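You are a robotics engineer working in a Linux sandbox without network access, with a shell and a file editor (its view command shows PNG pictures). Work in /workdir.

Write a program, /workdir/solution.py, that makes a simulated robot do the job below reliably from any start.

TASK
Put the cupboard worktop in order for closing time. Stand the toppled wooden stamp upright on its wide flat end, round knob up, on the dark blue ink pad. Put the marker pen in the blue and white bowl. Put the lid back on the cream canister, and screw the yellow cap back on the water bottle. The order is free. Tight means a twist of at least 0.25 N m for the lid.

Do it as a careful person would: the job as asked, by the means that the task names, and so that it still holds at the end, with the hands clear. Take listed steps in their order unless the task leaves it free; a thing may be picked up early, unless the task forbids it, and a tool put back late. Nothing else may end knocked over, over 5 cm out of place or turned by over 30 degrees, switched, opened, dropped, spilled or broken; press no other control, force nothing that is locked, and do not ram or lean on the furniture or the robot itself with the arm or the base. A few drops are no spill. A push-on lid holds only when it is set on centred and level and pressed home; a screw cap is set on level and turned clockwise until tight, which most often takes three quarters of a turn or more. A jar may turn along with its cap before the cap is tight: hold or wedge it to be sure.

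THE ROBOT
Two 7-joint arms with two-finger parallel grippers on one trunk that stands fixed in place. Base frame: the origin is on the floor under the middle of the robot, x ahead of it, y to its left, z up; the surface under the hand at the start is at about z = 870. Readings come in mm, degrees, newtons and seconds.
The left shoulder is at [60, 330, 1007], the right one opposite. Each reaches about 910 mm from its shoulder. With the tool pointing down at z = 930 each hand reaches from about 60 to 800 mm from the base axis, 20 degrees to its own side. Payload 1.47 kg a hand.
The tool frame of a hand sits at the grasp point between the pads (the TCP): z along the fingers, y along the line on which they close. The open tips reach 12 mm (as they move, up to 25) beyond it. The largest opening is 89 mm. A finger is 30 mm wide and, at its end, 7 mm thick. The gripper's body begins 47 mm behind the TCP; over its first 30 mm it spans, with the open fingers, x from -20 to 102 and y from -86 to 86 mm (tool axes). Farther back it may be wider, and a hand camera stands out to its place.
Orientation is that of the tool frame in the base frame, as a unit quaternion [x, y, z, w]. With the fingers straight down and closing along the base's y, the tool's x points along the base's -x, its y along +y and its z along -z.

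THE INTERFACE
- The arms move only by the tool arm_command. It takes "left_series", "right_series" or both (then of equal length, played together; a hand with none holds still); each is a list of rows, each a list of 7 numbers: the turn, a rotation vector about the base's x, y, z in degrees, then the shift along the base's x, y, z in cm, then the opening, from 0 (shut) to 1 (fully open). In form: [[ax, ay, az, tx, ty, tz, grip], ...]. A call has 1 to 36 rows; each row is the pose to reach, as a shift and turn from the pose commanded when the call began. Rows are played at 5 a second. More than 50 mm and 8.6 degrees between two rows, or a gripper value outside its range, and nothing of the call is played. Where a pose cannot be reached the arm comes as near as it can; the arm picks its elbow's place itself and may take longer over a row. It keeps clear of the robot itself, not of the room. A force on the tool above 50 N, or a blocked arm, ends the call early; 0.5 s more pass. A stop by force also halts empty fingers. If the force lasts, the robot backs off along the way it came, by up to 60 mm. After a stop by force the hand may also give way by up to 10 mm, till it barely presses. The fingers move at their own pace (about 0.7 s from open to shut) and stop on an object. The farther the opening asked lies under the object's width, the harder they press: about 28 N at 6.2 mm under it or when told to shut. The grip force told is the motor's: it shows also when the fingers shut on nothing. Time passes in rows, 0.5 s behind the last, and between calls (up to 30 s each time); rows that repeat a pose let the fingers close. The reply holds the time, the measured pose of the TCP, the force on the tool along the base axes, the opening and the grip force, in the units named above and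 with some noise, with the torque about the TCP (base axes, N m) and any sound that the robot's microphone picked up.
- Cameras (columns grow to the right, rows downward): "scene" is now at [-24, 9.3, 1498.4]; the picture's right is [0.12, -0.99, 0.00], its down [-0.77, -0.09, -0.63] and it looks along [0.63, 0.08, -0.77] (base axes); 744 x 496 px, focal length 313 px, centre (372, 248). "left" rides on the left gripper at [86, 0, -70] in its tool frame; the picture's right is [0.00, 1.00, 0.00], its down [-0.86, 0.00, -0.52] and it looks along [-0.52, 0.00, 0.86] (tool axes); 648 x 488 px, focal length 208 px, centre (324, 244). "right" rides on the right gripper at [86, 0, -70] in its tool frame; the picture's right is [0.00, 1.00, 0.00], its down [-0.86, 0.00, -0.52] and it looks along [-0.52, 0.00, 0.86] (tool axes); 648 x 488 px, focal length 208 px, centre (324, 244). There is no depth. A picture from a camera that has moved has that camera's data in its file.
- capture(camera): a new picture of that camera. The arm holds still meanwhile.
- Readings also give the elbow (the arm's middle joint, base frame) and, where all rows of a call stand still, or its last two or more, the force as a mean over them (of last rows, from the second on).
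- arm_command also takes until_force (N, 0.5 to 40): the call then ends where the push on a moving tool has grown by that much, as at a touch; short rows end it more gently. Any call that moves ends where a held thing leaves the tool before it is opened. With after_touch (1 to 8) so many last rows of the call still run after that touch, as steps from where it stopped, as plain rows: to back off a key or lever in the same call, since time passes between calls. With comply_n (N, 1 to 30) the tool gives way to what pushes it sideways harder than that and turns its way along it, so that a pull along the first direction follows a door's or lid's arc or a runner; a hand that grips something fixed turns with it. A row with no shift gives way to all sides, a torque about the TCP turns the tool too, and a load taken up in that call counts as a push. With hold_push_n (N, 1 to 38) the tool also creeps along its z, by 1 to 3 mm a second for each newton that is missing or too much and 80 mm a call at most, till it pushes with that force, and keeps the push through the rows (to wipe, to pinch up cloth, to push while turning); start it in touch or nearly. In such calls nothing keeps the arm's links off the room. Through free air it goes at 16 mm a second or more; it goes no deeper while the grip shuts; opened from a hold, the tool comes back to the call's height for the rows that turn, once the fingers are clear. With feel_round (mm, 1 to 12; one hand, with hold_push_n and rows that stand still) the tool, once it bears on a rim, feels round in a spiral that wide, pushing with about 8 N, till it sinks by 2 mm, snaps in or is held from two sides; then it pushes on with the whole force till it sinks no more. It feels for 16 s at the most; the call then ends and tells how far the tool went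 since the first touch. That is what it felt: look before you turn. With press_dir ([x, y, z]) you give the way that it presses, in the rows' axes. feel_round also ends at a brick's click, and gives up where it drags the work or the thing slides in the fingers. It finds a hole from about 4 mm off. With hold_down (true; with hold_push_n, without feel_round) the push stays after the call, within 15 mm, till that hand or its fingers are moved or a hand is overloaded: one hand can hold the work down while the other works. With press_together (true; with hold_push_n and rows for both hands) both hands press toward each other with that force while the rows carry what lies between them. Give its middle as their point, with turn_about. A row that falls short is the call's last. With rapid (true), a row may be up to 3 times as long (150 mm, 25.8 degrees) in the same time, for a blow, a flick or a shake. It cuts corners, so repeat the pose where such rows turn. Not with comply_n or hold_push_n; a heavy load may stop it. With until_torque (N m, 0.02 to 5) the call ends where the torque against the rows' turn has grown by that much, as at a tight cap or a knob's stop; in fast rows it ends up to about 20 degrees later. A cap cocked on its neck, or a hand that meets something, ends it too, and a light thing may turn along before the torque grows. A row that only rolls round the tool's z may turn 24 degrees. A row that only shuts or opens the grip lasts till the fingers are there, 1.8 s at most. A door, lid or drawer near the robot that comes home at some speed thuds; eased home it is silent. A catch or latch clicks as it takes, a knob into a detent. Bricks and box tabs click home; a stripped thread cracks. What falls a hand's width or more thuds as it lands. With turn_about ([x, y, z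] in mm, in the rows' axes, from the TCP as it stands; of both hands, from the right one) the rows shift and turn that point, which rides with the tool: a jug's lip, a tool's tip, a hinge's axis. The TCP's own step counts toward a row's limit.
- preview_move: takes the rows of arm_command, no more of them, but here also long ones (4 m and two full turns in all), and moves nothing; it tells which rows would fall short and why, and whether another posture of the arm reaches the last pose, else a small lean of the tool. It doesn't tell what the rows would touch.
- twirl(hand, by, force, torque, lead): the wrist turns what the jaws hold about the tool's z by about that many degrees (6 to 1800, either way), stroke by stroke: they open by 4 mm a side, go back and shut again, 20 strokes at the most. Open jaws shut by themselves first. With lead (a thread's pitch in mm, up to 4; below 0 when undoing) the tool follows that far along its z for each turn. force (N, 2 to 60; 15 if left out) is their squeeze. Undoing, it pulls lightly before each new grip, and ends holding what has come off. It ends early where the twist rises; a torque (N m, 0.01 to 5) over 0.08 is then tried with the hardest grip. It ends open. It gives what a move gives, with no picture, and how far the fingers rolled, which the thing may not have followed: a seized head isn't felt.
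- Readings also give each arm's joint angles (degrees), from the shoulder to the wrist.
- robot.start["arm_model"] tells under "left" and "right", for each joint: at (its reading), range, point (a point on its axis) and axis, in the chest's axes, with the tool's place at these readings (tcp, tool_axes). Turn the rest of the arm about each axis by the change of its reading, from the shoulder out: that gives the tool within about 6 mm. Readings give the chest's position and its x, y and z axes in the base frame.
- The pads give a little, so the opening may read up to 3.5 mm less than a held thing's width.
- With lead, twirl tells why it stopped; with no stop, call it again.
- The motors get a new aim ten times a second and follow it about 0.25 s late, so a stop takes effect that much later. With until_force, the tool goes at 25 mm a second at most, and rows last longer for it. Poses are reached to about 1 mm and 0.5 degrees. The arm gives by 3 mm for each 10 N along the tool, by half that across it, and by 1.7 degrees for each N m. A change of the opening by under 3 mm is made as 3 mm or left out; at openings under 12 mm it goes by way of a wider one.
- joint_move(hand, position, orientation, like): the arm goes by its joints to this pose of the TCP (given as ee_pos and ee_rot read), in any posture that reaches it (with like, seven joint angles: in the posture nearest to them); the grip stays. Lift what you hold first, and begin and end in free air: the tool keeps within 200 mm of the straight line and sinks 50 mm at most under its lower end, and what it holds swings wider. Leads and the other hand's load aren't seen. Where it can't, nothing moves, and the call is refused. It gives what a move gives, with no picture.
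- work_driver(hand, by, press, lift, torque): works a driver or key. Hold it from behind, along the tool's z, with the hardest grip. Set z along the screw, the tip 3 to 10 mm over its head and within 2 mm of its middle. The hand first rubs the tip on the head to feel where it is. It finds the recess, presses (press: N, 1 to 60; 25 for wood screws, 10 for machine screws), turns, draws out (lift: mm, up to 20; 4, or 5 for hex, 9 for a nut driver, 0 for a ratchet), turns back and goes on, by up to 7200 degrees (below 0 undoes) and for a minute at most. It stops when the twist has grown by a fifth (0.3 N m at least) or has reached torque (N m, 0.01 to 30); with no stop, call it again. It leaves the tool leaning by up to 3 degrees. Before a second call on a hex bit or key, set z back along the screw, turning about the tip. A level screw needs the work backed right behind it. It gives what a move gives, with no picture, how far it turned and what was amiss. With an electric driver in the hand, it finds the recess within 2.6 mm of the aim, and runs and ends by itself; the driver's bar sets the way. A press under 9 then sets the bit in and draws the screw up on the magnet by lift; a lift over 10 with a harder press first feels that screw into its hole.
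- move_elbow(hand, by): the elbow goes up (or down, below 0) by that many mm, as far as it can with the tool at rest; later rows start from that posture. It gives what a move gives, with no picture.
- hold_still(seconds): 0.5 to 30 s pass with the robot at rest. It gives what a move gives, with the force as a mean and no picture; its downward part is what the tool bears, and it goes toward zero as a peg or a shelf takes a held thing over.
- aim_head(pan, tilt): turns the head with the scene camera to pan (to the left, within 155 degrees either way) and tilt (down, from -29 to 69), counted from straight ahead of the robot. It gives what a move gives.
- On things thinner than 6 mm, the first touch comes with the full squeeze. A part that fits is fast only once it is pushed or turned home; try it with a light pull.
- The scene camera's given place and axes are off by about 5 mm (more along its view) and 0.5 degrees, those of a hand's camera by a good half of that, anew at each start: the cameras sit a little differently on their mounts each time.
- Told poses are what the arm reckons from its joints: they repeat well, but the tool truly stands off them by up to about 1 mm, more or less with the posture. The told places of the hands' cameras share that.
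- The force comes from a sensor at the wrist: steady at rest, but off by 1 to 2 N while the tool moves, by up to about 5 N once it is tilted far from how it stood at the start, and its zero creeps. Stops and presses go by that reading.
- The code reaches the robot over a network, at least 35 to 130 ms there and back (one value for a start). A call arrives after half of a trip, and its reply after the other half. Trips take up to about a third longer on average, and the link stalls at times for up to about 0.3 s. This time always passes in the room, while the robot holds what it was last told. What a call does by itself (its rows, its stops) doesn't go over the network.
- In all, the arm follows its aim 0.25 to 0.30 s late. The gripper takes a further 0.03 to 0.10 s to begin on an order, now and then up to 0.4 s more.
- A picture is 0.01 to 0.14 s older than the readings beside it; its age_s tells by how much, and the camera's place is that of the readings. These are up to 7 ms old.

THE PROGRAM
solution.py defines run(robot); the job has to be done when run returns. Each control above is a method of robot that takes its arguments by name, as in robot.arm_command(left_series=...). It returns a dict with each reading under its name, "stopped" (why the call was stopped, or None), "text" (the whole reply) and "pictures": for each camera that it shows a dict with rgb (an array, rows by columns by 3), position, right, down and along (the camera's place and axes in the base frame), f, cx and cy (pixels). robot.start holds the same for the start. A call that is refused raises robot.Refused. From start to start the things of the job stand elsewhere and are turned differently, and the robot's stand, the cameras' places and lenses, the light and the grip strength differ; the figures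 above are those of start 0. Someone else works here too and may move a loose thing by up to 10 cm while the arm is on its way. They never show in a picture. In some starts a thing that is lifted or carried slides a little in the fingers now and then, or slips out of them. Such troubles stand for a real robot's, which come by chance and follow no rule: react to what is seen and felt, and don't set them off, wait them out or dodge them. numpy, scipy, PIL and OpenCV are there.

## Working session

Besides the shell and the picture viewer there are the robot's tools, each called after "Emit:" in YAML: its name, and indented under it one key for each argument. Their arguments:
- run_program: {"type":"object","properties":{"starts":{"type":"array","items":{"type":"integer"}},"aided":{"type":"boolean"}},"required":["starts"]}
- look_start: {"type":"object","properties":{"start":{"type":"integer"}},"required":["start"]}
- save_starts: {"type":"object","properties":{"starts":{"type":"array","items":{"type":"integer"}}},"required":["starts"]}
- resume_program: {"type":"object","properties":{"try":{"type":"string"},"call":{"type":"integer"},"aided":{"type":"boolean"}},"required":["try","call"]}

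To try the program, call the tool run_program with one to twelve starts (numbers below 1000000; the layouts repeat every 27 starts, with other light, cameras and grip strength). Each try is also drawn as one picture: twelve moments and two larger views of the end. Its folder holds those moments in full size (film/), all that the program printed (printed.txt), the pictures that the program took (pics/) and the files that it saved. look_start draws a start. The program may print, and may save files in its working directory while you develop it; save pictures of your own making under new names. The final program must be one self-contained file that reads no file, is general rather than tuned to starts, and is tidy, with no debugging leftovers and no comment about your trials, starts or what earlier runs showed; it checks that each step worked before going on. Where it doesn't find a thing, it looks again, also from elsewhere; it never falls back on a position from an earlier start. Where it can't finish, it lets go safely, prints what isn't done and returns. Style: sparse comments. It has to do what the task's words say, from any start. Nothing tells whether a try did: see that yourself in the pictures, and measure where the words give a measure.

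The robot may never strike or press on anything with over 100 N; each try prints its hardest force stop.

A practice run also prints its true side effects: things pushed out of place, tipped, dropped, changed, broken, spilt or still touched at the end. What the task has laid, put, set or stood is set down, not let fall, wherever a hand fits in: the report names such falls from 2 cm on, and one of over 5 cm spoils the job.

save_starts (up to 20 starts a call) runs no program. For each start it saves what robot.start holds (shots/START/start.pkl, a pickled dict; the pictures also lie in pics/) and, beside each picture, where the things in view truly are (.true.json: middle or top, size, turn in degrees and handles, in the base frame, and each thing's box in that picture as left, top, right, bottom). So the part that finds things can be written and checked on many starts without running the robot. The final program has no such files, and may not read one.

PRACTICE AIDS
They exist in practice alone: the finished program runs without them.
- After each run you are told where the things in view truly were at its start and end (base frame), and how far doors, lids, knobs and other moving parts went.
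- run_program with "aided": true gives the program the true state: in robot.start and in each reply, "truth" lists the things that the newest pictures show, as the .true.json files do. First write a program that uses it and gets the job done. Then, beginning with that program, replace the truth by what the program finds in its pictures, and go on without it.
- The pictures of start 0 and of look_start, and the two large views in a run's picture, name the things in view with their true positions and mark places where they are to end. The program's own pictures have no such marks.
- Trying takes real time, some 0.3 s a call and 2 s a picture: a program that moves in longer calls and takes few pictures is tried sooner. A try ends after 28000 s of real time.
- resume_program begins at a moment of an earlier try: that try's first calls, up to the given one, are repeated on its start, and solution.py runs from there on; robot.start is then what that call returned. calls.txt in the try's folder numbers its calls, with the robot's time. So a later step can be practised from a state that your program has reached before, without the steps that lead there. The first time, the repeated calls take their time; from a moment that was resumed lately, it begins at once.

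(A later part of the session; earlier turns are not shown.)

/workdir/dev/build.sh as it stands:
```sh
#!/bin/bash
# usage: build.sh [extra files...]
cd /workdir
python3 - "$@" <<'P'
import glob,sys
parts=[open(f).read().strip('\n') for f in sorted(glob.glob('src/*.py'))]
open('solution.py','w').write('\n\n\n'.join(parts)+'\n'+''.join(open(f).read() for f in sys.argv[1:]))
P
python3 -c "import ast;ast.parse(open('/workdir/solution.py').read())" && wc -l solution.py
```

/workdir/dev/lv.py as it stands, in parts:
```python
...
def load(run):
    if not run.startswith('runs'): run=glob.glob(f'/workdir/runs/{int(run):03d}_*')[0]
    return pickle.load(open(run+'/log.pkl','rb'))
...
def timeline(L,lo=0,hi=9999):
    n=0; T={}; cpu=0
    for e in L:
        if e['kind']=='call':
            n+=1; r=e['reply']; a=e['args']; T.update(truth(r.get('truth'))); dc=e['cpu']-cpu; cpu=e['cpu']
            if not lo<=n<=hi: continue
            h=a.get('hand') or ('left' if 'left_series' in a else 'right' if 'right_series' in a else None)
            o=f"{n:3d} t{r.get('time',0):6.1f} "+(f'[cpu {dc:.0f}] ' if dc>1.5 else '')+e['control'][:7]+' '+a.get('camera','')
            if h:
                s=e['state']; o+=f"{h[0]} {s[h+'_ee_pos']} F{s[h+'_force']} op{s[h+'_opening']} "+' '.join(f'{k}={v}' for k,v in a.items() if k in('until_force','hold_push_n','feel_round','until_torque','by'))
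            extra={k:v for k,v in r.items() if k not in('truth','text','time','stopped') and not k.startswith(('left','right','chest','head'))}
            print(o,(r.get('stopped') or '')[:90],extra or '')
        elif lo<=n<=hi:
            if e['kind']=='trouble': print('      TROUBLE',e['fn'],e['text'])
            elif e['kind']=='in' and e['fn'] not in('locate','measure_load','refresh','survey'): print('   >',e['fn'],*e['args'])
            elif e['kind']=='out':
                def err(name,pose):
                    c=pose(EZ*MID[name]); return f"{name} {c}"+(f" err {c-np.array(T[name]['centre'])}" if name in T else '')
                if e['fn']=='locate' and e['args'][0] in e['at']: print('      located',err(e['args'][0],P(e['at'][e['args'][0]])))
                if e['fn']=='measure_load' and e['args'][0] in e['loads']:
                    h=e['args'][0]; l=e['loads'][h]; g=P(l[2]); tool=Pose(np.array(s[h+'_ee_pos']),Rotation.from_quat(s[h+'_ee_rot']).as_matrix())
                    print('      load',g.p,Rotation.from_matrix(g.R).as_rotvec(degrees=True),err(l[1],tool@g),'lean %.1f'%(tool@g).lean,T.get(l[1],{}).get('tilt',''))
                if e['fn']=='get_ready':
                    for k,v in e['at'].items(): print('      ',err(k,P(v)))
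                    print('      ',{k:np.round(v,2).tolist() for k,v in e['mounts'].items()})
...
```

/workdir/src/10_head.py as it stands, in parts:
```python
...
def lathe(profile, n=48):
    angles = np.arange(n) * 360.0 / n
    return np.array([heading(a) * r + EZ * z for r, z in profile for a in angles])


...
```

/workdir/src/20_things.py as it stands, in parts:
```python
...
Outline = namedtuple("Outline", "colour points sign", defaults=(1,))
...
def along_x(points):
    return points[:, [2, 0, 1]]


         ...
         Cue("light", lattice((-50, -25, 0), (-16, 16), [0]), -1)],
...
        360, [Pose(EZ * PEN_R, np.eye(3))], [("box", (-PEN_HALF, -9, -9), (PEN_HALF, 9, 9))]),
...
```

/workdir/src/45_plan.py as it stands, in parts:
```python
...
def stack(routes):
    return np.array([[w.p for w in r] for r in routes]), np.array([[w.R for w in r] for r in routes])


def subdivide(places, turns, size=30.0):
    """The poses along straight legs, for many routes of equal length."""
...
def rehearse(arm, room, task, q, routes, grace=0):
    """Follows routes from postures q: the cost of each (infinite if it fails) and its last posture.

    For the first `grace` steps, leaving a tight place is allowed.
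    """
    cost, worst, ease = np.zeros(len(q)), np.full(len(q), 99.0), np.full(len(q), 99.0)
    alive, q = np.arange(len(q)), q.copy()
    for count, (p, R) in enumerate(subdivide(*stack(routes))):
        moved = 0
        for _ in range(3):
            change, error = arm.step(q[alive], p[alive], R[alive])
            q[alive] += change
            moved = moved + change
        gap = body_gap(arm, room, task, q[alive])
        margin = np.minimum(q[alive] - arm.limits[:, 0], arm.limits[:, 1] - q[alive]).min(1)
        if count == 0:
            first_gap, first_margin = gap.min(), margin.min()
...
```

Emit:
run_program:
  starts: [0]
  aided: true

```text
start 0: the program ran to its end; ended at 68 s after 33 calls; force stops 0; side effects: water is still touched; picture: runs/010_start0/film.png
truly, at the start (base frame, mm): rubber stamp middle [319.0, 265.0, 886.0], turned 100.0 degrees; ink pad middle [305.0, 153.0, 876.0], turned -38.0 degrees; water bottle middle [404.0, 1.0, 976.0], turned 59.0 degrees; canister middle [277.0, -162.0, 937.0], turned -107.0 degrees; marker pen middle [448.0, -368.0, 879.0], turned 174.0 degrees; cereal bowl middle [704.0, -239.0, 904.0], turned -23.0 degrees; spray bottle trigger middle [588.0, 157.0, 1095.0], turned to -0.0 degrees (shut 0.0, open 20.0); spray bottle middle [588.0, 121.0, 1005.0], turned -90.0 degrees; roll of bin bags middle [444.0, 280.0, 896.0], turned 90.0 degrees; lid middle [268.0, -50.0, 876.0], turned 90.0 degrees; lid middle [488.0, -250.0, 892.0], turned 90.0 degrees; sev crumb middle [296.0, 294.0, 872.0], turned 157.0 degrees; sev crumb middle [264.0, 294.0, 872.0], turned 168.0 degrees; sev crumb middle [293.0, 320.0, 872.0], turned 149.0 degrees; sev crumb middle [269.0, 318.0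, 872.0], turned 180.0 degrees; sev crumb middle [298.0, 342.0, 872.0], turned -117.0 degrees
truly, at the end (base frame, mm): rubber stamp middle [319.0, 265.0, 886.0], turned 100.0 degrees; ink pad middle [305.0, 153.0, 876.0], turned -38.0 degrees; water bottle middle [404.0, 1.0, 976.0], turned 58.0 degrees; canister middle [277.0, -162.0, 937.0], turned -107.0 degrees; marker pen middle [448.0, -368.0, 879.0], turned 174.0 degrees; cereal bowl middle [704.0, -239.0, 904.0], turned -23.0 degrees; lid middle [268.0, -50.0, 876.0], turned 90.0 degrees; spray bottle middle [588.0, 121.0, 1005.0], turned -90.0 degrees; spray bottle trigger middle [588.0, 157.0, 1095.0], turned to -0.0 degrees (shut 0.0, open 20.0); lid middle [488.0, -250.0, 892.0], turned 90.0 degrees; roll of bin bags middle [444.0, 280.0, 896.0], turned 90.0 degrees
truly, parts that move: spray bottle trigger turns from 0 (shut) to 20 (open) degrees: -0 at the start, -0 to -0 on the way, -0 at the end
Traceback (most recent call last):
  File "solution.py", line 1381, in run
    _real_run(robot)
    ~~~~~~~~~^^^^^^^
  File "solution.py", line 1339, in run
    job()
    ~~~^^
  File "solution.py", line 1360, in outer
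    return inner(self, *a, **k)
  File "solution.py", line 1278, in cap_bottle
    self.take("cap", taking_cap, capping, [hand])
    ~~~~~~~~~^^^^^^^^^^^^^^^^^^^^^^^^^^^^^^^^^^^^
  File "solution.py", line 1360, in outer
    return inner(self, *a, **k)
  File "solution.py", line 1214, in take
    route = self.approach(hand, name, lambda: taking(self.at),
  File "solution.py", line 1360, in outer
    return inner(self, *a, **k)
  File "solution.py", line 1160, in approach
    self.set_out(way, task.opening)
    ~~~~~~~~~~~~^^^^^^^^^^^^^^^^^^^
  File "solution.py", line 1016, in set_out
    self.move(hand, entry, pace)
    ~~~~~~~~~^^^^^^^^^^^^^^^^^^^
  File "solution.py", line 979, in move
    raise Trouble(f"the {hand} hand fell short of its goal")
<run_path>.Trouble: the right hand fell short of its goal
```

```bash
cd /workdir && python3 dev/lv.py 10 t 28 | cut -c1-330; python3 - <<'E'
import sys; sys.path.insert(0,'dev')
from lv import *
for r in ('9','10'):
  L=load(r); C=[e for e in L if e['kind']=='call']
  for n in (19,31,32,33):
    e=C[n-1]; print(r,n,e['args'],e['state']['right_joint angles'],e['state']['right_ee_rot'])
print(C[30]['reply']['text'][:1500])
E
```

```text
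 28 t  58.4 arm_com l [403.2, 1.9, 982.0] F[-0.1, 0.3, 0.1] op88.7 until_force=4  
 29 t  60.0 arm_com l [403.4, 2.1, 982.2] F[0.0, 0.0, -0.1] op59.2   
 30 t   0.0 capture left  {'taken': ''}
      located bottle [403.3  -0.7 976.5] err [-0.7 -1.7  0.5]
   > take cap
   > approach right cap
 31 t  65.4 arm_com r [315.0, -165.3, 1270.0] F[0.2, 0.2, 0.4] op54.1   
 32 t  66.9 arm_com r [315.0, -165.4, 1270.0] F[0.2, 0.3, 0.3] op54.1   
 33 t  67.7 arm_com r [315.0, -165.3, 1270.0] F[0.2, 0.3, 0.3] op54.1   
      TROUBLE approach the right hand fell short of its goal
      TROUBLE take the right hand fell short of its goal
      TROUBLE cap_bottle the right hand fell short of its goal
9 19 {'right_series': ([19.892178618599573, 11.430220594915799, -59.043656126978135, 0.5274866218119143, -28.077407978439066, 0.0, 1.0], 9)} [-16.9, -1.5, -12.1, 68.3, 22.6, 122.1, 71.7] [-0.694, 0.694, 0.135, 0.136]
9 31 {'right_series': ([-8.342796321532109e-15, -34.345619167778054, 176.6928930205795, -15.277077307082987, 37.1378059824322, -0.02224706145309483, 0.6074240719910011], 24)} [25.4, -12.3, 21.6, 76.7, 5.0, 114.8, -41.5] [0.706, 0.708, -0.001, 0.0]
9 32 {'camera': 'right'} [25.4, -12.3, 21.6, 76.7, 5.0, 114.8, -41.5] [0.706, 0.708, -0.001, 0.0]
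9 33 {'camera': 'scene'} [25.4, -12.3, 21.6, 76.7, 5.0, 114.8, -41.5] [0.706, 0.708, -0.001, 0.0]
10 19 {'right_series': ([19.991293865496022, 11.537828066311794, -58.9631184275964, 0.5097364542871219, -27.974035267773633, 0.0, 1.0], 9)} [-18.9, -1.6, -9.9, 68.3, 22.4, 122.0, 71.9] [-0.693, 0.695, 0.133, 0.136]
10 31 {'right_series': ([1.1524082214794158e-14, 34.345619167778054, -176.6928930205795, -15.271496634991854, 37.154622976712545, -0.015851450914988165, 0.6074240719910011], 24)} [-104.4, -66.9, 15.6, 84.6, 64.0, 154.6, 175.5] [0.292, 0.952, 0.066, 0.065]
10 32 {'right_series': ([-0.08444000921055511, 11.061641206582804, -55.73040607896681, -4.771496634991854, 11.684622976712546, -0.015851450914988165, 0.6074240719910011], 9)} [-104.4, -66.9, 15.6, 84.6, 64.0, 154.6, 175.5] [0.293, 0.952, 0.066, 0.065]
10 33 {'right_series': ([-0.08440191796521052, 11.056651253442823, -55.620863939074994, -4.771496634991854, 11.694622976712546, -0.015851450914988165, 0.6074240719910011], 9)} [-104.4, -66.9, 15.6, 84.6, 64.0, 154.6, 175.5] [0.293, 0.952, 0.066, 0.065]
time: 65.4
left_ee_pos: [403.4, 2.2, 982.2]
left_ee_rot: [0.542, -0.455, 0.541, 0.454]
left_force: [-0.2, 0.5, 0.3]
left_wrist_torque: [0.05, 0.01, 0.0]
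left_opening: 59.2
left_finger_force: 27.9
left_joint angles: [25.8, -3.1, -6.8, 151.8, 115.1, 75.0, -152.2]
left_elbow: [95.0, 320.1, 1302.0]
right_ee_pos: [315.0, -165.3, 1270.0]
right_ee_rot: [0.292, 0.952, 0.066, 0.065]
right_force: [0.2, 0.2, 0.4]
right_wrist_torque: [-0.05, 0.04, 0.0]
right_opening: 54.1
right_finger_force: 0.0
right_joint angles: [-104.4, -66.9, 15.6, 84.6, 64.0, 154.6, 175.5]
right_elbow: [135.9, -92.1, 1169.0]
right hand out of reach, approached as far as the arm can: row 16 (row 16: the arm would meet the robot's body; short by 4.0 mm and 2.0 degrees)
right joints allow a turn about the tool's z of: [0.0, -360.0]
chest position: [-0.1, 0.0, 1007.1]
chest axes: [[1.0, 0.0, 0.0], [0.0, 1.0, 0.0], [0.0, 0.0, 1.0]]
head pan, tilt: [-0.1, 48.1]
```

```bash
cd /workdir && python3 - <<'E'
s=open('src/45_plan.py').read()
def rep(a,b):
    global s
    assert a in s,a
    s=s.replace(a,b)
rep('''    cost, worst, ease = np.zeros(len(q)), np.full(len(q), 99.0), np.full(len(q), 99.0)
    alive, q = np.arange(len(q)), q.copy()
    for count, (p, R) in enumerate(subdivide(*stack(routes))):
''','''    places, turns = stack(routes)
    # A leg of about half a turn might be taken either way round.
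    half_turn = (np.sum(turns[:, 1:] * turns[:, :-1], (2, 3)) < -0.96).any(1)
    cost, worst, ease = np.where(half_turn, np.inf, 0.0), np.full(len(q), 99.0), np.full(len(q), 99.0)
    alive, q = np.arange(len(q)), q.copy()
    for count, (p, R) in enumerate(subdivide(places, turns)):
''')
open('src/45_plan.py','w').write(s)
E
dev/build.sh dev/log.py
```

```text
1388 solution.py
```

Emit:
run_program:
  starts: [0]
  aided: true

```text
start 0: the program ran to its end; ended at 200 s after 107 calls; force stops 0; side effects: marker is still touched; picture: runs/011_start0/film.png
truly, at the start (base frame, mm): rubber stamp middle [319.0, 265.0, 886.0], turned 100.0 degrees; ink pad middle [305.0, 153.0, 876.0], turned -38.0 degrees; water bottle middle [404.0, 1.0, 976.0], turned 59.0 degrees; canister middle [277.0, -162.0, 937.0], turned -107.0 degrees; marker pen middle [448.0, -368.0, 879.0], turned 174.0 degrees; cereal bowl middle [704.0, -239.0, 904.0], turned -23.0 degrees; spray bottle trigger middle [588.0, 157.0, 1095.0], turned to -0.0 degrees (shut 0.0, open 20.0); spray bottle middle [588.0, 121.0, 1005.0], turned -90.0 degrees; roll of bin bags middle [444.0, 280.0, 896.0], turned 90.0 degrees; lid middle [268.0, -50.0, 876.0], turned 90.0 degrees; lid middle [488.0, -250.0, 892.0], turned 90.0 degrees; sev crumb middle [296.0, 294.0, 872.0], turned 157.0 degrees; sev crumb middle [264.0, 294.0, 872.0], turned 168.0 degrees; sev crumb middle [293.0, 320.0, 872.0], turned 149.0 degrees; sev crumb middle [269.0, 318.0, 872.0], turned 180.0 degrees; sev crumb middle [298.0, 342.0, 872.0], turned -117.0 degrees
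truly, at the end (base frame, mm): rubber stamp middle [319.0, 265.0, 886.0], turned 100.0 degrees; ink pad middle [305.0, 153.0, 876.0], turned -38.0 degrees; water bottle middle [404.0, 2.0, 976.0], turned 55.0 degrees; canister middle [278.0, -162.0, 937.0], turned -107.0 degrees; marker pen middle [447.0, -367.0, 914.0], turned 174.0 degrees; cereal bowl middle [704.0, -239.0, 904.0], turned -23.0 degrees; lid middle [278.0, -162.0, 1014.0], turned 166.0 degrees; spray bottle trigger middle [588.0, 157.0, 1095.0], turned to -0.0 degrees (shut 0.0, open 20.0); roll of bin bags middle [444.0, 280.0, 896.0], turned 90.0 degrees; lid middle [404.0, 2.0, 1080.0], turned -12.0 degrees; microfibre cloth middle [399.0, 571.0, 873.0], its own corners [[573.0, 411.0, 873.0], [558.0, 734.0, 873.0], [235.0, 725.0, 874.0], [250.0, 402.0, 873.0]], 100% lying open
truly, parts that move: spray bottle trigger turns from 0 (shut) to 20 (open) degrees: -0 at the start, -0 to -0 on the way, -0 at the end; right store cupboard door turns from 0 (shut) to 108 (open) degrees: 0 at the start, 0 to 0 on the way, 0 at the end
Traceback (most recent call last):
  File "solution.py", line 1384, in run
    _real_run(robot)
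    ~~~~~~~~~^^^^^^^
  File "solution.py", line 1342, in run
    job()
    ~~~^^
  File "solution.py", line 1363, in outer
    return inner(self, *a, **k)
  File "solution.py", line 1316, in put_pen_away
    hand = self.take("pen", taking_pen, dropping_off_pen)
  File "solution.py", line 1363, in outer
    return inner(self, *a, **k)
  File "solution.py", line 1222, in take
    self.measure_load(hand, self.look(hand))
    ~~~~~~~~~~~~~~~~~^^^^^^^^^^^^^^^^^^^^^^^
  File "solution.py", line 1363, in outer
    return inner(self, *a, **k)
  File "solution.py", line 1120, in measure_load
    raise Trouble(f"the {load.name} does not sit in the fingers as it should")
<run_path>.Trouble: the pen does not sit in the fingers as it should
```

```bash
cd /workdir && python3 dev/lv.py 11 t 80 | cut -c1-200; python3 dev/lv.py 11 p 101 107
```

```text
 80 t   0.0 capture scene  {'taken': ''}
 81 t   0.0 capture right  {'taken': ''}Traceback (most recent call last):
  File "/workdir/dev/lv.py", line 68, in <module>
    if mode=='t': timeline(L,*ix)
                  ~~~~~~~~^^^^^^^
  File "/workdir/dev/lv.py", line 52, in timeline
    h=e['args'][0]; l=e['loads'][h]; g=P(l[2]); tool=Pose(np.array(s[h+'_ee_pos']),Rotation.from_quat(s[h+'_ee_rot']).as_matrix())
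                                                                   ^
UnboundLocalError: cannot access local variable 's' where it is not associated with a value
```

View /tmp/m.png

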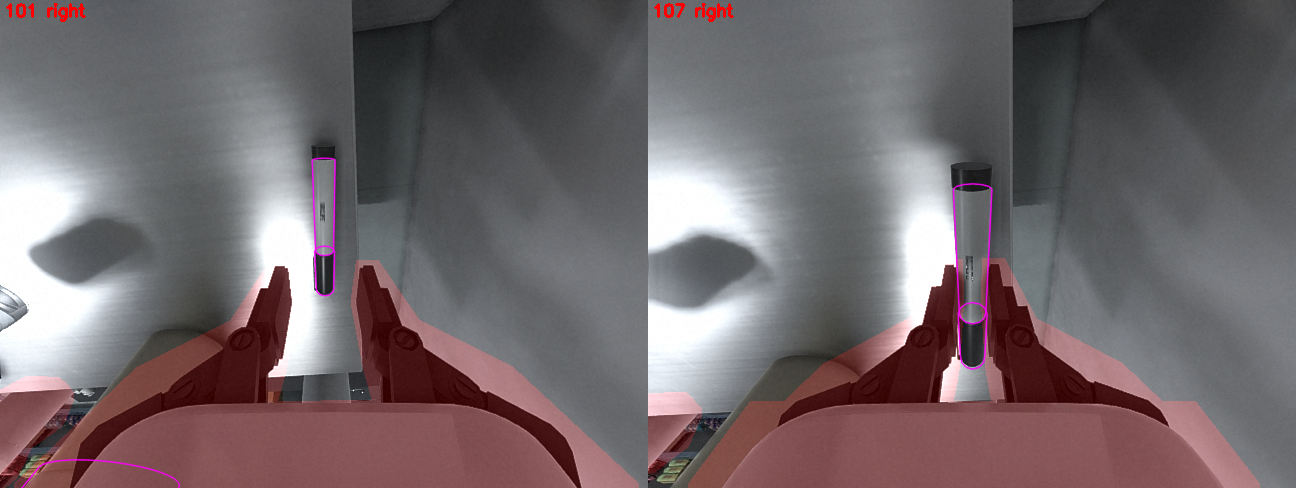

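```bash
cd /workdir && python3 - <<'E'
s=open('src/20_things.py').read()
def rep(a,b):
    global s
    assert a in s,a
    s=s.replace(a,b)
rep('''[Outline("dark", along_x(lathe([(9, 19), (9, 65.6)], 12))),
         Outline("light", along_x(lathe([(8.2, -59), (8.2, 18)], 12)))],''','''[Outline("black", along_x(lathe([(9, 19), (9, 66)], 12))),
         Outline("black", along_x(lathe([(8.2, -67), (8.2, -59)], 12)))],''')
open('src/20_things.py','w').write(s)
s=open('dev/lv.py').read()
rep("cpu=e['cpu']\n","cpu=e['cpu']; s=e['state']\n")
rep("if k not in('truth','text','time','stopped') and not k.startswith(('left','right','chest','head'))","if k not in('truth','text','time','taken') and not k.startswith(('left','right','chest','head','stopped'))")
open('dev/lv.py','w').write(s)
E
python3 dev/lv.py 11 t 82 | cut -c1-200;  python3 dev/cu.py pen runs/008_start8 runs/008_start0 runs/008_start21; dev/build.sh dev/log.py
```

```text
 82 t 162.6 arm_com r [277.0, -162.8, 1071.3] F[0.0, -0.4, -0.6] op20.7   
 83 t 166.4 arm_com r [276.7, -162.7, 1046.0] F[-0.3, 0.0, -1.5] op20.7 until_force=4 stopped in row 16 (right hand): the force on the tool changed by as much as was asked; the {'heard': 'snap'}
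 84 t   0.0 capture right  
 85 t 169.9 arm_com r [278.3, -161.0, 1042.7] F[-3.4, -4.7, 28.1] op20.7 hold_push_n=30  
 86 t 172.1 arm_com r [277.5, -162.1, 1042.7] F[0.9, 0.3, 0.0] op20.7 hold_push_n=1  
 87 t 173.4 arm_com r [277.3, -162.3, 1044.0] F[0.2, -0.1, 0.4] op20.7 until_force=3 stopped in row 4 (right hand): the force on the tool changed by as much as was asked; the  {'heard': 'pop'}
 88 t   0.0 capture right  
 89 t 174.7 arm_com r [277.3, -162.3, 1043.6] F[0.1, -0.3, -0.1] op46.2   {'heard': 'snap'}
 90 t 176.3 arm_com r [276.9, -162.5, 1103.2] F[0.0, -0.1, 0.0] op46.2   
 91 t   0.0 capture right  
   > park left
   > park right
 92 t 177.9 arm_com r [276.3, -162.5, 1269.4] F[0.1, -0.3, 0.0] op46.2   
 93 t 181.5 arm_com r [419.5, -421.2, 1268.9] F[1.1, 0.6, 0.2] op88.7   
 94 t   0.0 capture scene  
 95 t   0.0 capture left  
 96 t   0.0 capture right  
   > put_pen_away
   > take pen
   > approach right pen
 97 t 188.3 [cpu 4] arm_com r [447.9, -368.4, 1268.4] F[0.3, -0.4, 0.1] op40.1   
 98 t   0.0 capture right  
 99 t   0.0 capture scene  
100 t 191.9 arm_com r [446.5, -368.8, 966.6] F[0.0, -0.1, 0.1] op40.1   
101 t   0.0 capture right  
      located pen [ 446.9 -368.8  879. ] err [-1.1 -0.8  0. ]
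   > close_on right pen
102 t 193.0 arm_com r [446.5, -368.7, 966.8] F[0.0, -0.2, 0.1] op40.1   
103 t 194.3 arm_com r [446.4, -368.9, 926.0] F[0.4, -0.2, 0.2] op40.1   
104 t 196.7 arm_com r [446.5, -368.6, 896.5] F[0.3, -0.2, 0.1] op40.1 until_force=4  
105 t 198.1 arm_com r [446.4, -368.6, 896.4] F[0.2, -0.2, 0.0] op16.3   
106 t 199.7 arm_com r [445.9, -368.7, 931.4] F[0.2, -0.1, -0.3] op16.3   
107 t   0.0 capture right  
      TROUBLE measure_load the pen does not sit in the fingers as it should
      load [ 0.6  0.2 17.4] [  -0.  -179.8    0.2] pen [ 446.4 -368.9  914. ] err [-0.6 -1.9  0. ] lean 0.0 0
      TROUBLE take the pen does not sit in the fingers as it should
      TROUBLE put_pen_away the pen does not sit in the fingers as it should
rt8 pen 27 q0.48 s0.00 err [1.7 0.2 0. ] tool [ 0.2  1.7 -0. ] [[nan]]
rt8 pen 39 q0.63 s0.38 err [-0.1  0.1  0. ] tool [-0.1 -0.1  0. ] [[0.1]]
rt8 pen 41 q0.73 s0.85 err [0.  0.7 0. ] tool [ 0.7  0.  -0. ] [[0.7]]
rt8 pen 45 q0.50 s0.81 err [1.5 0.  0. ] tool [-0.  -1.5  0. ] [[0.7]]
rt8 pen 58 q0.60 s0.67 err [-0.4  0.5  0. ] tool [-0.5  0.4  0. ] [[0.5]]
rt8 pen 90 q0.73 s0.71 err [0.2 1.1 0. ] tool [-1.1 -0.2  0. ] [[0.5]]
rt0 pen 37 q0.71 s0.77 err [-0.  -0.2  0. ] tool [-0.   0.2  0. ] [[0.6]]
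rt0 pen 40 q0.73 s0.62 err [-0.3 -0.4  0. ] tool [-0.4 -0.3 -0. ] [[0.4]]
rt0 pen 43 q0.65 s0.56 err [ 0.5 -0.7  0. ] tool [ 0.9 -0.3  0. ] [[0.3]]
t21 pen 36 q0.60 s0.40 err [-0.3 -0.5  0. ] tool [-0.3  0.5  0. ] [[0.2]]
t21 pen 38 q0.63 s0.87 err [ 0.1 -0.2  0. ] tool [-0.2  0.1 -0. ] [[0.8]]
t21 pen 40 q0.40 s0.76 err [1.1 0.3 0. ] tool [ 0.1 -1.2 -0. ] [[0.6]]
t21 pen 42 q0.67 s0.87 err [-0.7  1.2  0. ] tool [-0.7 -1.2 -0. ] [[0.8]]
t21 pen 68 q0.55 s0.85 err [-0.9  0.8  0. ] tool [-0.9 -0.8  0. ] [[0.7]]
1388 solution.py
```

Emit:
run_program:
  starts: [0]
  aided: true

```text
start 0: the program ran to its end; ended at 192 s after 113 calls; force stops 0; side effects: marker is still touched; picture: runs/012_start0/film.png
truly, at the start (base frame, mm): rubber stamp middle [319.0, 265.0, 886.0], turned 100.0 degrees; ink pad middle [305.0, 153.0, 876.0], turned -38.0 degrees; water bottle middle [404.0, 1.0, 976.0], turned 59.0 degrees; canister middle [277.0, -162.0, 937.0], turned -107.0 degrees; marker pen middle [448.0, -368.0, 879.0], turned 174.0 degrees; cereal bowl middle [704.0, -239.0, 904.0], turned -23.0 degrees; spray bottle trigger middle [588.0, 157.0, 1095.0], turned to -0.0 degrees (shut 0.0, open 20.0); spray bottle middle [588.0, 121.0, 1005.0], turned -90.0 degrees; roll of bin bags middle [444.0, 280.0, 896.0], turned 90.0 degrees; lid middle [268.0, -50.0, 876.0], turned 90.0 degrees; lid middle [488.0, -250.0, 892.0], turned 90.0 degrees; sev crumb middle [296.0, 294.0, 872.0], turned 157.0 degrees; sev crumb middle [264.0, 294.0, 872.0], turned 168.0 degrees; sev crumb middle [293.0, 320.0, 872.0], turned 149.0 degrees; sev crumb middle [269.0, 318.0, 872.0], turned 180.0 degrees; sev crumb middle [298.0, 342.0, 872.0], turned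 -117.0 degrees
truly, at the end (base frame, mm): rubber stamp middle [319.0, 265.0, 886.0], turned 100.0 degrees; ink pad middle [305.0, 153.0, 876.0], turned -38.0 degrees; water bottle middle [404.0, 2.0, 976.0], turned 55.0 degrees; canister middle [278.0, -161.0, 937.0], turned -107.0 degrees; marker pen middle [710.0, -250.0, 988.0], turned -60.0 degrees; cereal bowl middle [704.0, -239.0, 904.0], turned -23.0 degrees; spray bottle trigger middle [588.0, 157.0, 1095.0], turned to -0.0 degrees (shut 0.0, open 20.0); spray bottle middle [588.0, 121.0, 1005.0], turned -90.0 degrees; lid middle [404.0, 2.0, 1080.0], turned 165.0 degrees; roll of bin bags middle [444.0, 280.0, 896.0], turned 90.0 degrees; microfibre cloth middle [399.0, 571.0, 873.0], its own corners [[573.0, 411.0, 873.0], [558.0, 734.0, 873.0], [235.0, 725.0, 874.0], [250.0, 402.0, 873.0]], 100% lying open; lid middle [278.0, -161.0, 1014.0], turned 119.0 degrees
truly, parts that move: spray bottle trigger turns from 0 (shut) to 20 (open) degrees: -0 at the start, -0 to -0 on the way, -0 at the end; right store cupboard door turns from 0 (shut) to 108 (open) degrees: 0 at the start, 0 to 0 on the way, 0 at the end
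Traceback (most recent call last):
  File "solution.py", line 1384, in run
    _real_run(robot)
    ~~~~~~~~~^^^^^^^
  File "solution.py", line 1342, in run
    job()
    ~~~^^
  File "solution.py", line 1363, in outer
    return inner(self, *a, **k)
  File "solution.py", line 1317, in put_pen_away
    over, release, away = self.bring(hand, dropping_off_pen, "bowl")
                          ~~~~~~~~~~^^^^^^^^^^^^^^^^^^^^^^^^^^^^^^^^
  File "solution.py", line 1226, in bring
    return self.approach(hand, target, lambda: placing(self.at, self.loads[hand].grasp))
           ~~~~~~~~~~~~~^^^^^^^^^^^^^^^^^^^^^^^^^^^^^^^^^^^^^^^^^^^^^^^^^^^^^^^^^^^^^^^^
  File "solution.py", line 1363, in outer
    return inner(self, *a, **k)
  File "solution.py", line 1175, in approach
    self.locate(name, views)
    ~~~~~~~~~~~^^^^^^^^^^^^^
  File "solution.py", line 1363, in outer
    return inner(self, *a, **k)
  File "solution.py", line 1112, in locate
    raise Trouble(f"the {name} is not where it was")
<run_path>.Trouble: the bowl is not where it was
```

```bash
cd /workdir; ls; ls src dev runs; wc -l src/*; cat src/10_head.py src/20_things.py
```

```text
dev
pics
runs
shots
solution.py
src
start0
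dev:
ba.py
base.py
build.sh
cs.py
cu.py
e1.py
e2.py
e3.py
ehead.py
fg.py
geo.py
kin.py
lay.py
log.py
lv.py
mont.py
pt.py
rect.py
summ.py
vl.py
vt.py
x1.py
x2.py

runs:
003_start0
004_start0
005_start0
006_start0
007_start0
008_start0
008_start21
008_start5
008_start8
009_start0
010_start0
011_start0
012_start0

src:
10_head.py
20_things.py
30_vision.py
40_arm.py
45_plan.py
48_tasks.py
50_worker.py
60_jobs.py
  100 src/10_head.py
  100 src/20_things.py
  239 src/30_vision.py
  143 src/40_arm.py
  159 src/45_plan.py
  160 src/48_tasks.py
  246 src/50_worker.py
  195 src/60_jobs.py
 1342 total
"""Tidy the worktop: cap on the bottle, lid on the canister, pen in the bowl, stamp on the pad.

Lengths are in mm and angles in degrees, in the base frame unless named otherwise.
"""
from collections import namedtuple
from copy import copy
from itertools import product

import cv2
import numpy as np
from scipy.optimize import least_squares
from scipy.spatial.transform import Rotation

HANDS = ("left", "right")
OTHER = {"left": "right", "right": "left"}
SIDE = {"left": 1.0, "right": -1.0}
TOP = 870.0
SPAN = 88.9
EX, EY, EZ = np.eye(3)
DOWN = np.diag([-1.0, 1.0, -1.0])


class Trouble(Exception):
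    """A step did not work as it should."""


# ---------------------------------------------------------------- geometry

def spin(vector):
    return Rotation.from_rotvec(vector, degrees=True).as_matrix()


def turn_between(a, b):
    return Rotation.from_matrix(b @ np.swapaxes(a, -1, -2)).as_rotvec(degrees=True)


def heading(angle):
    return np.array([np.cos(np.radians(angle)), np.sin(np.radians(angle)), 0.0])


def bearing(vector):
    return np.degrees(np.arctan2(vector[1], vector[0]))


def wrap(angle):
    return (angle + 180.0) % 360.0 - 180.0


def ramp(x, low, high):
    return np.clip((x - low) / (high - low), 0.0, 1.0)


def apart(a, b):
    return float(np.hypot(a[0] - b[0], a[1] - b[1]))


def at_height(p, z):
    return np.array([p[0], p[1], z], float)


class Pose(namedtuple("Pose", "p R")):
    def __call__(self, points):
        return np.asarray(points, float) @ self.R.T + self.p

    def __matmul__(self, other):
        return Pose(self(other.p), self.R @ other.R)

    def inverse(self):
        return Pose(-self.p @ self.R, self.R.T)

    def shifted(self, by):
        return Pose(self.p + by, self.R)

    def at_height(self, z):
        return Pose(at_height(self.p, z), self.R)

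    @property
    def lean(self):
        return np.degrees(np.arccos(np.clip(self.R[2, 2], -1.0, 1.0)))


def tip_depth(opening):
    """How far the fingertips reach beyond the TCP at this opening."""
    return np.sqrt(55.0 ** 2 - (opening / 2 - 9.0) ** 2) - 30.0


def lathe(profile, n=48):
    angles = np.arange(n) * 360.0 / n
    return np.array([heading(a) * r + EZ * z for r, z in profile for a in angles])


def lattice(xs, ys, zs):
    return np.array(list(product(xs, ys, zs)), float)


def outward(points):
    flat = points * [1, 1, 0]
    return flat / np.linalg.norm(flat, axis=1, keepdims=True)


# ---------------------------------------------------------------- the things

# A cue is a set of points that show a colour (or lack it, with sign -1); an outline is a convex
# part whose edge is looked for. A rest is a way in which the thing can lie on a flat top.
Cue = namedtuple("Cue", "colour points sign normals", defaults=(1, None))
Outline = namedtuple("Outline", "colour points sign", defaults=(1,))
Kind = namedtuple("Kind", "cues outlines symmetry rests solids")

STANDING = Pose(np.zeros(3), np.eye(3))
CAP_R, CAP_H = 15.6, 12.8
BOTTLE_R, BOTTLE_H, RING_H = 32.0, 213.0, 199.4
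CANISTER_R, CANISTER_H = 53.0, 135.0
LID_R, LID_H, LID_CROWN, LID_SEAT = 56.0, 44.0, 25.0, 122.0
PAD_H = 13.0
PEN_R, PEN_HALF = 9.0, 67.5
BOWL_R, BOWL_H = 75.0, 68.0
BOWL_INSIDE = np.array([(0, 11), (28, 12), (42, 20), (55, 32), (65, 47), (72, 68)], float)
KNOB = np.array([0.0, 0.0, 61.0])


def disc(radius, z):
    return np.vstack([lathe([(radius, z)], 14), lathe([(radius / 2, z)], 6)])


def wall(colour, profile, sink=0.0):
    points = lathe(profile, 20)
    return Cue(colour, points, 1, outward(points) - EZ * sink)


def along_x(points):
    return points[:, [2, 0, 1]]


KINDS = {
    "cap": Kind(
        [Cue("yellow", disc(11, 12)), Cue("yellow", lathe([(25, 7)], 16), -1)],
        [Outline("yellow", lathe([(CAP_R, 0), (CAP_R, 11.6), (14.8, CAP_H)]))],
        0, [STANDING], [("post", CAP_R, 0, CAP_H)]),
    "bottle": Kind(
        [wall("trace", [(15, RING_H)], -0.3), Cue("warm", lathe([(29, RING_H)], 16), -1),
         Cue("water", lathe([(12, 112), (12, 126), (10, 140)], 5)),
         Cue("warm", lathe([(14, 70), (14, 105)], 5), -1)],
        [Outline("yellow", lathe([(15.7, RING_H - 2.1), (15.7, RING_H + 2.1)]))],
        0, [STANDING], [("post", BOTTLE_R, 0, 150), ("post", 25, 150, 175), ("post", 17, 175, 218)]),
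    "canister": Kind(
        [Cue("inside", disc(44, CANISTER_H)), Cue("inside", lathe([(61, CANISTER_H)], 20), -1)],
        [Outline("inside", lathe([(51.3, CANISTER_H - 1.2)]))],
        0, [STANDING], [("post", CANISTER_R, 0, CANISTER_H)]),
    "lid": Kind(
        [Cue("cream", lathe([(46, 20), (34, 22)], 12)), Cue("wood", disc(5, 39))],
        [Outline("cream", lathe([(54.9, -0.5), (55, 14.5), (53.3, 18), (49.3, 20.6)])),
         Outline("wood", lathe([(8.6, 34.6), (11.1, 38.6), (8.6, 42.6)], 24))],
        0, [STANDING], [("post", LID_R, 0, LID_CROWN), ("post", 11, LID_CROWN, LID_H)]),
    "pad": Kind(
        [Cue("navy", lattice((-43, -22, 0, 22, 43), (-28, -10, 10, 28), [PAD_H])),
         Cue("navy", np.vstack([lattice((-40, -20, 0, 20, 40), (-44, 44), [8]),
                                lattice((-59, 59), (-26, -9, 9, 26), [8])]), -1)],
        [Outline("navy", lattice((-49.1, 49.1), (-34, 34), (1.5, 10)))],
        180, [STANDING], [("box", (-50, -35, 0), (50, 35, PAD_H))]),
    "bowl": Kind(
        [wall("blue", [(68, 48), (73, 60)], 0.3), Cue("blue", disc(62, BOWL_H), -1),
         Cue("pale", disc(55, BOWL_H))],
        [Outline("blue", lathe([(44, 17), (58, 30), (68, 46), (BOWL_R, BOWL_H - 1)])),
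         Outline("blue", lathe([(BOWL_R - 0.5, BOWL_H - 1)]), -1)],
        0, [STANDING], [("shell", BOWL_INSIDE)]),
    "pen": Kind(
        [Cue("dark", lattice((23, 33, 43, 53, 62), (-4, 4), [0])),
         Cue("light", lattice((-54, -42, -30, -18, -6, 8), (-3, 3), [2])),
         Cue("dark", np.vstack([lattice((25, 42, 60), (-19, 19), [0]), [[80, 0, 0]]]), -1),
         Cue("light", lattice((-50, -25, 0), (-16, 16), [0]), -1)],
        [Outline("black", along_x(lathe([(9, 19), (9, 66)], 12))),
         Outline("black", along_x(lathe([(8.2, -67), (8.2, -59)], 12)))],
        360, [Pose(EZ * PEN_R, np.eye(3))], [("box", (-PEN_HALF, -9, -9), (PEN_HALF, 9, 9))]),
    "stamp": Kind(
        [Cue("wood", np.vstack([lattice((-9, 0, 9), [0], (55, 66)), lattice([0], [0], (28, 40))])),
         Cue("wood", lattice((-27, 27), (-10, 0, 10), (8, 16))),
         Cue("wood", np.vstack([lattice((-24, 24), [0], (48, 62, 76)), lattice((-12, 12), [0], [90]),
                                lattice((-40, 40), [0], (5, 15))]), -1)],
        [Outline("wood", lattice((-29.4, 29.4), (-13.6, 13.6), (3.7, 16.4))),
         Outline("wood", lathe([(7.6, 38), (14.7, 57), (15, 63), (13.3, 69), (7.5, 74), (1, 76.3)], 16))],
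        360, [Pose(EZ * 16, spin(EX * 90)), STANDING, Pose(EZ * 31, spin(EY * 104))],
        [("box", (-31, -16, 0), (31, 16, 18)), ("box", (-15, -15, 18), (15, 15, 78))]),
    "spray": Kind(
        [Cue("green", lattice((-5, 5), [0], (216, 226))),
         Cue("leafy", lattice((-36, -18, 0, 18, 36), [0], (20, 42, 64))),
         Cue("leafy", lattice((-72, 72), [0], (30, 60)), -1),
         Cue("pale", lattice((-15, 0, 15), [0], (125, 145, 165)))],
        [], 180, [STANDING],
        [("box", (-52, -32, 0), (52, 32, 150)), ("box", (-66, -24, 150), (66, 24, 272))]),
    "roll": Kind(
        [Cue("wrapper", lattice((-80, -55, -28, 0, 28, 55, 80), (-14, 0, 14), [28])),
         Cue("green", lattice((-60, -30, 0, 30, 60), (-20, 0, 20), [28])),
         Cue("wrapper", np.vstack([lattice((-60, 0, 60), (-44, 44), [28]), lattice((-110, 110), [0], [28])]), -1)],
        [], 180, [STANDING], [("box", (-97, -28, 0), (97, 28, 56))]),
    "fingers": Kind(
        [], [Outline("black", np.vstack([lattice((-15.4, 14), [side * 44.95], (11.8, -18)),
                                         lattice([14], [side * 52.7], (11.8, 2))])) for side in (-1, 1)], 0, [], []),
}
```

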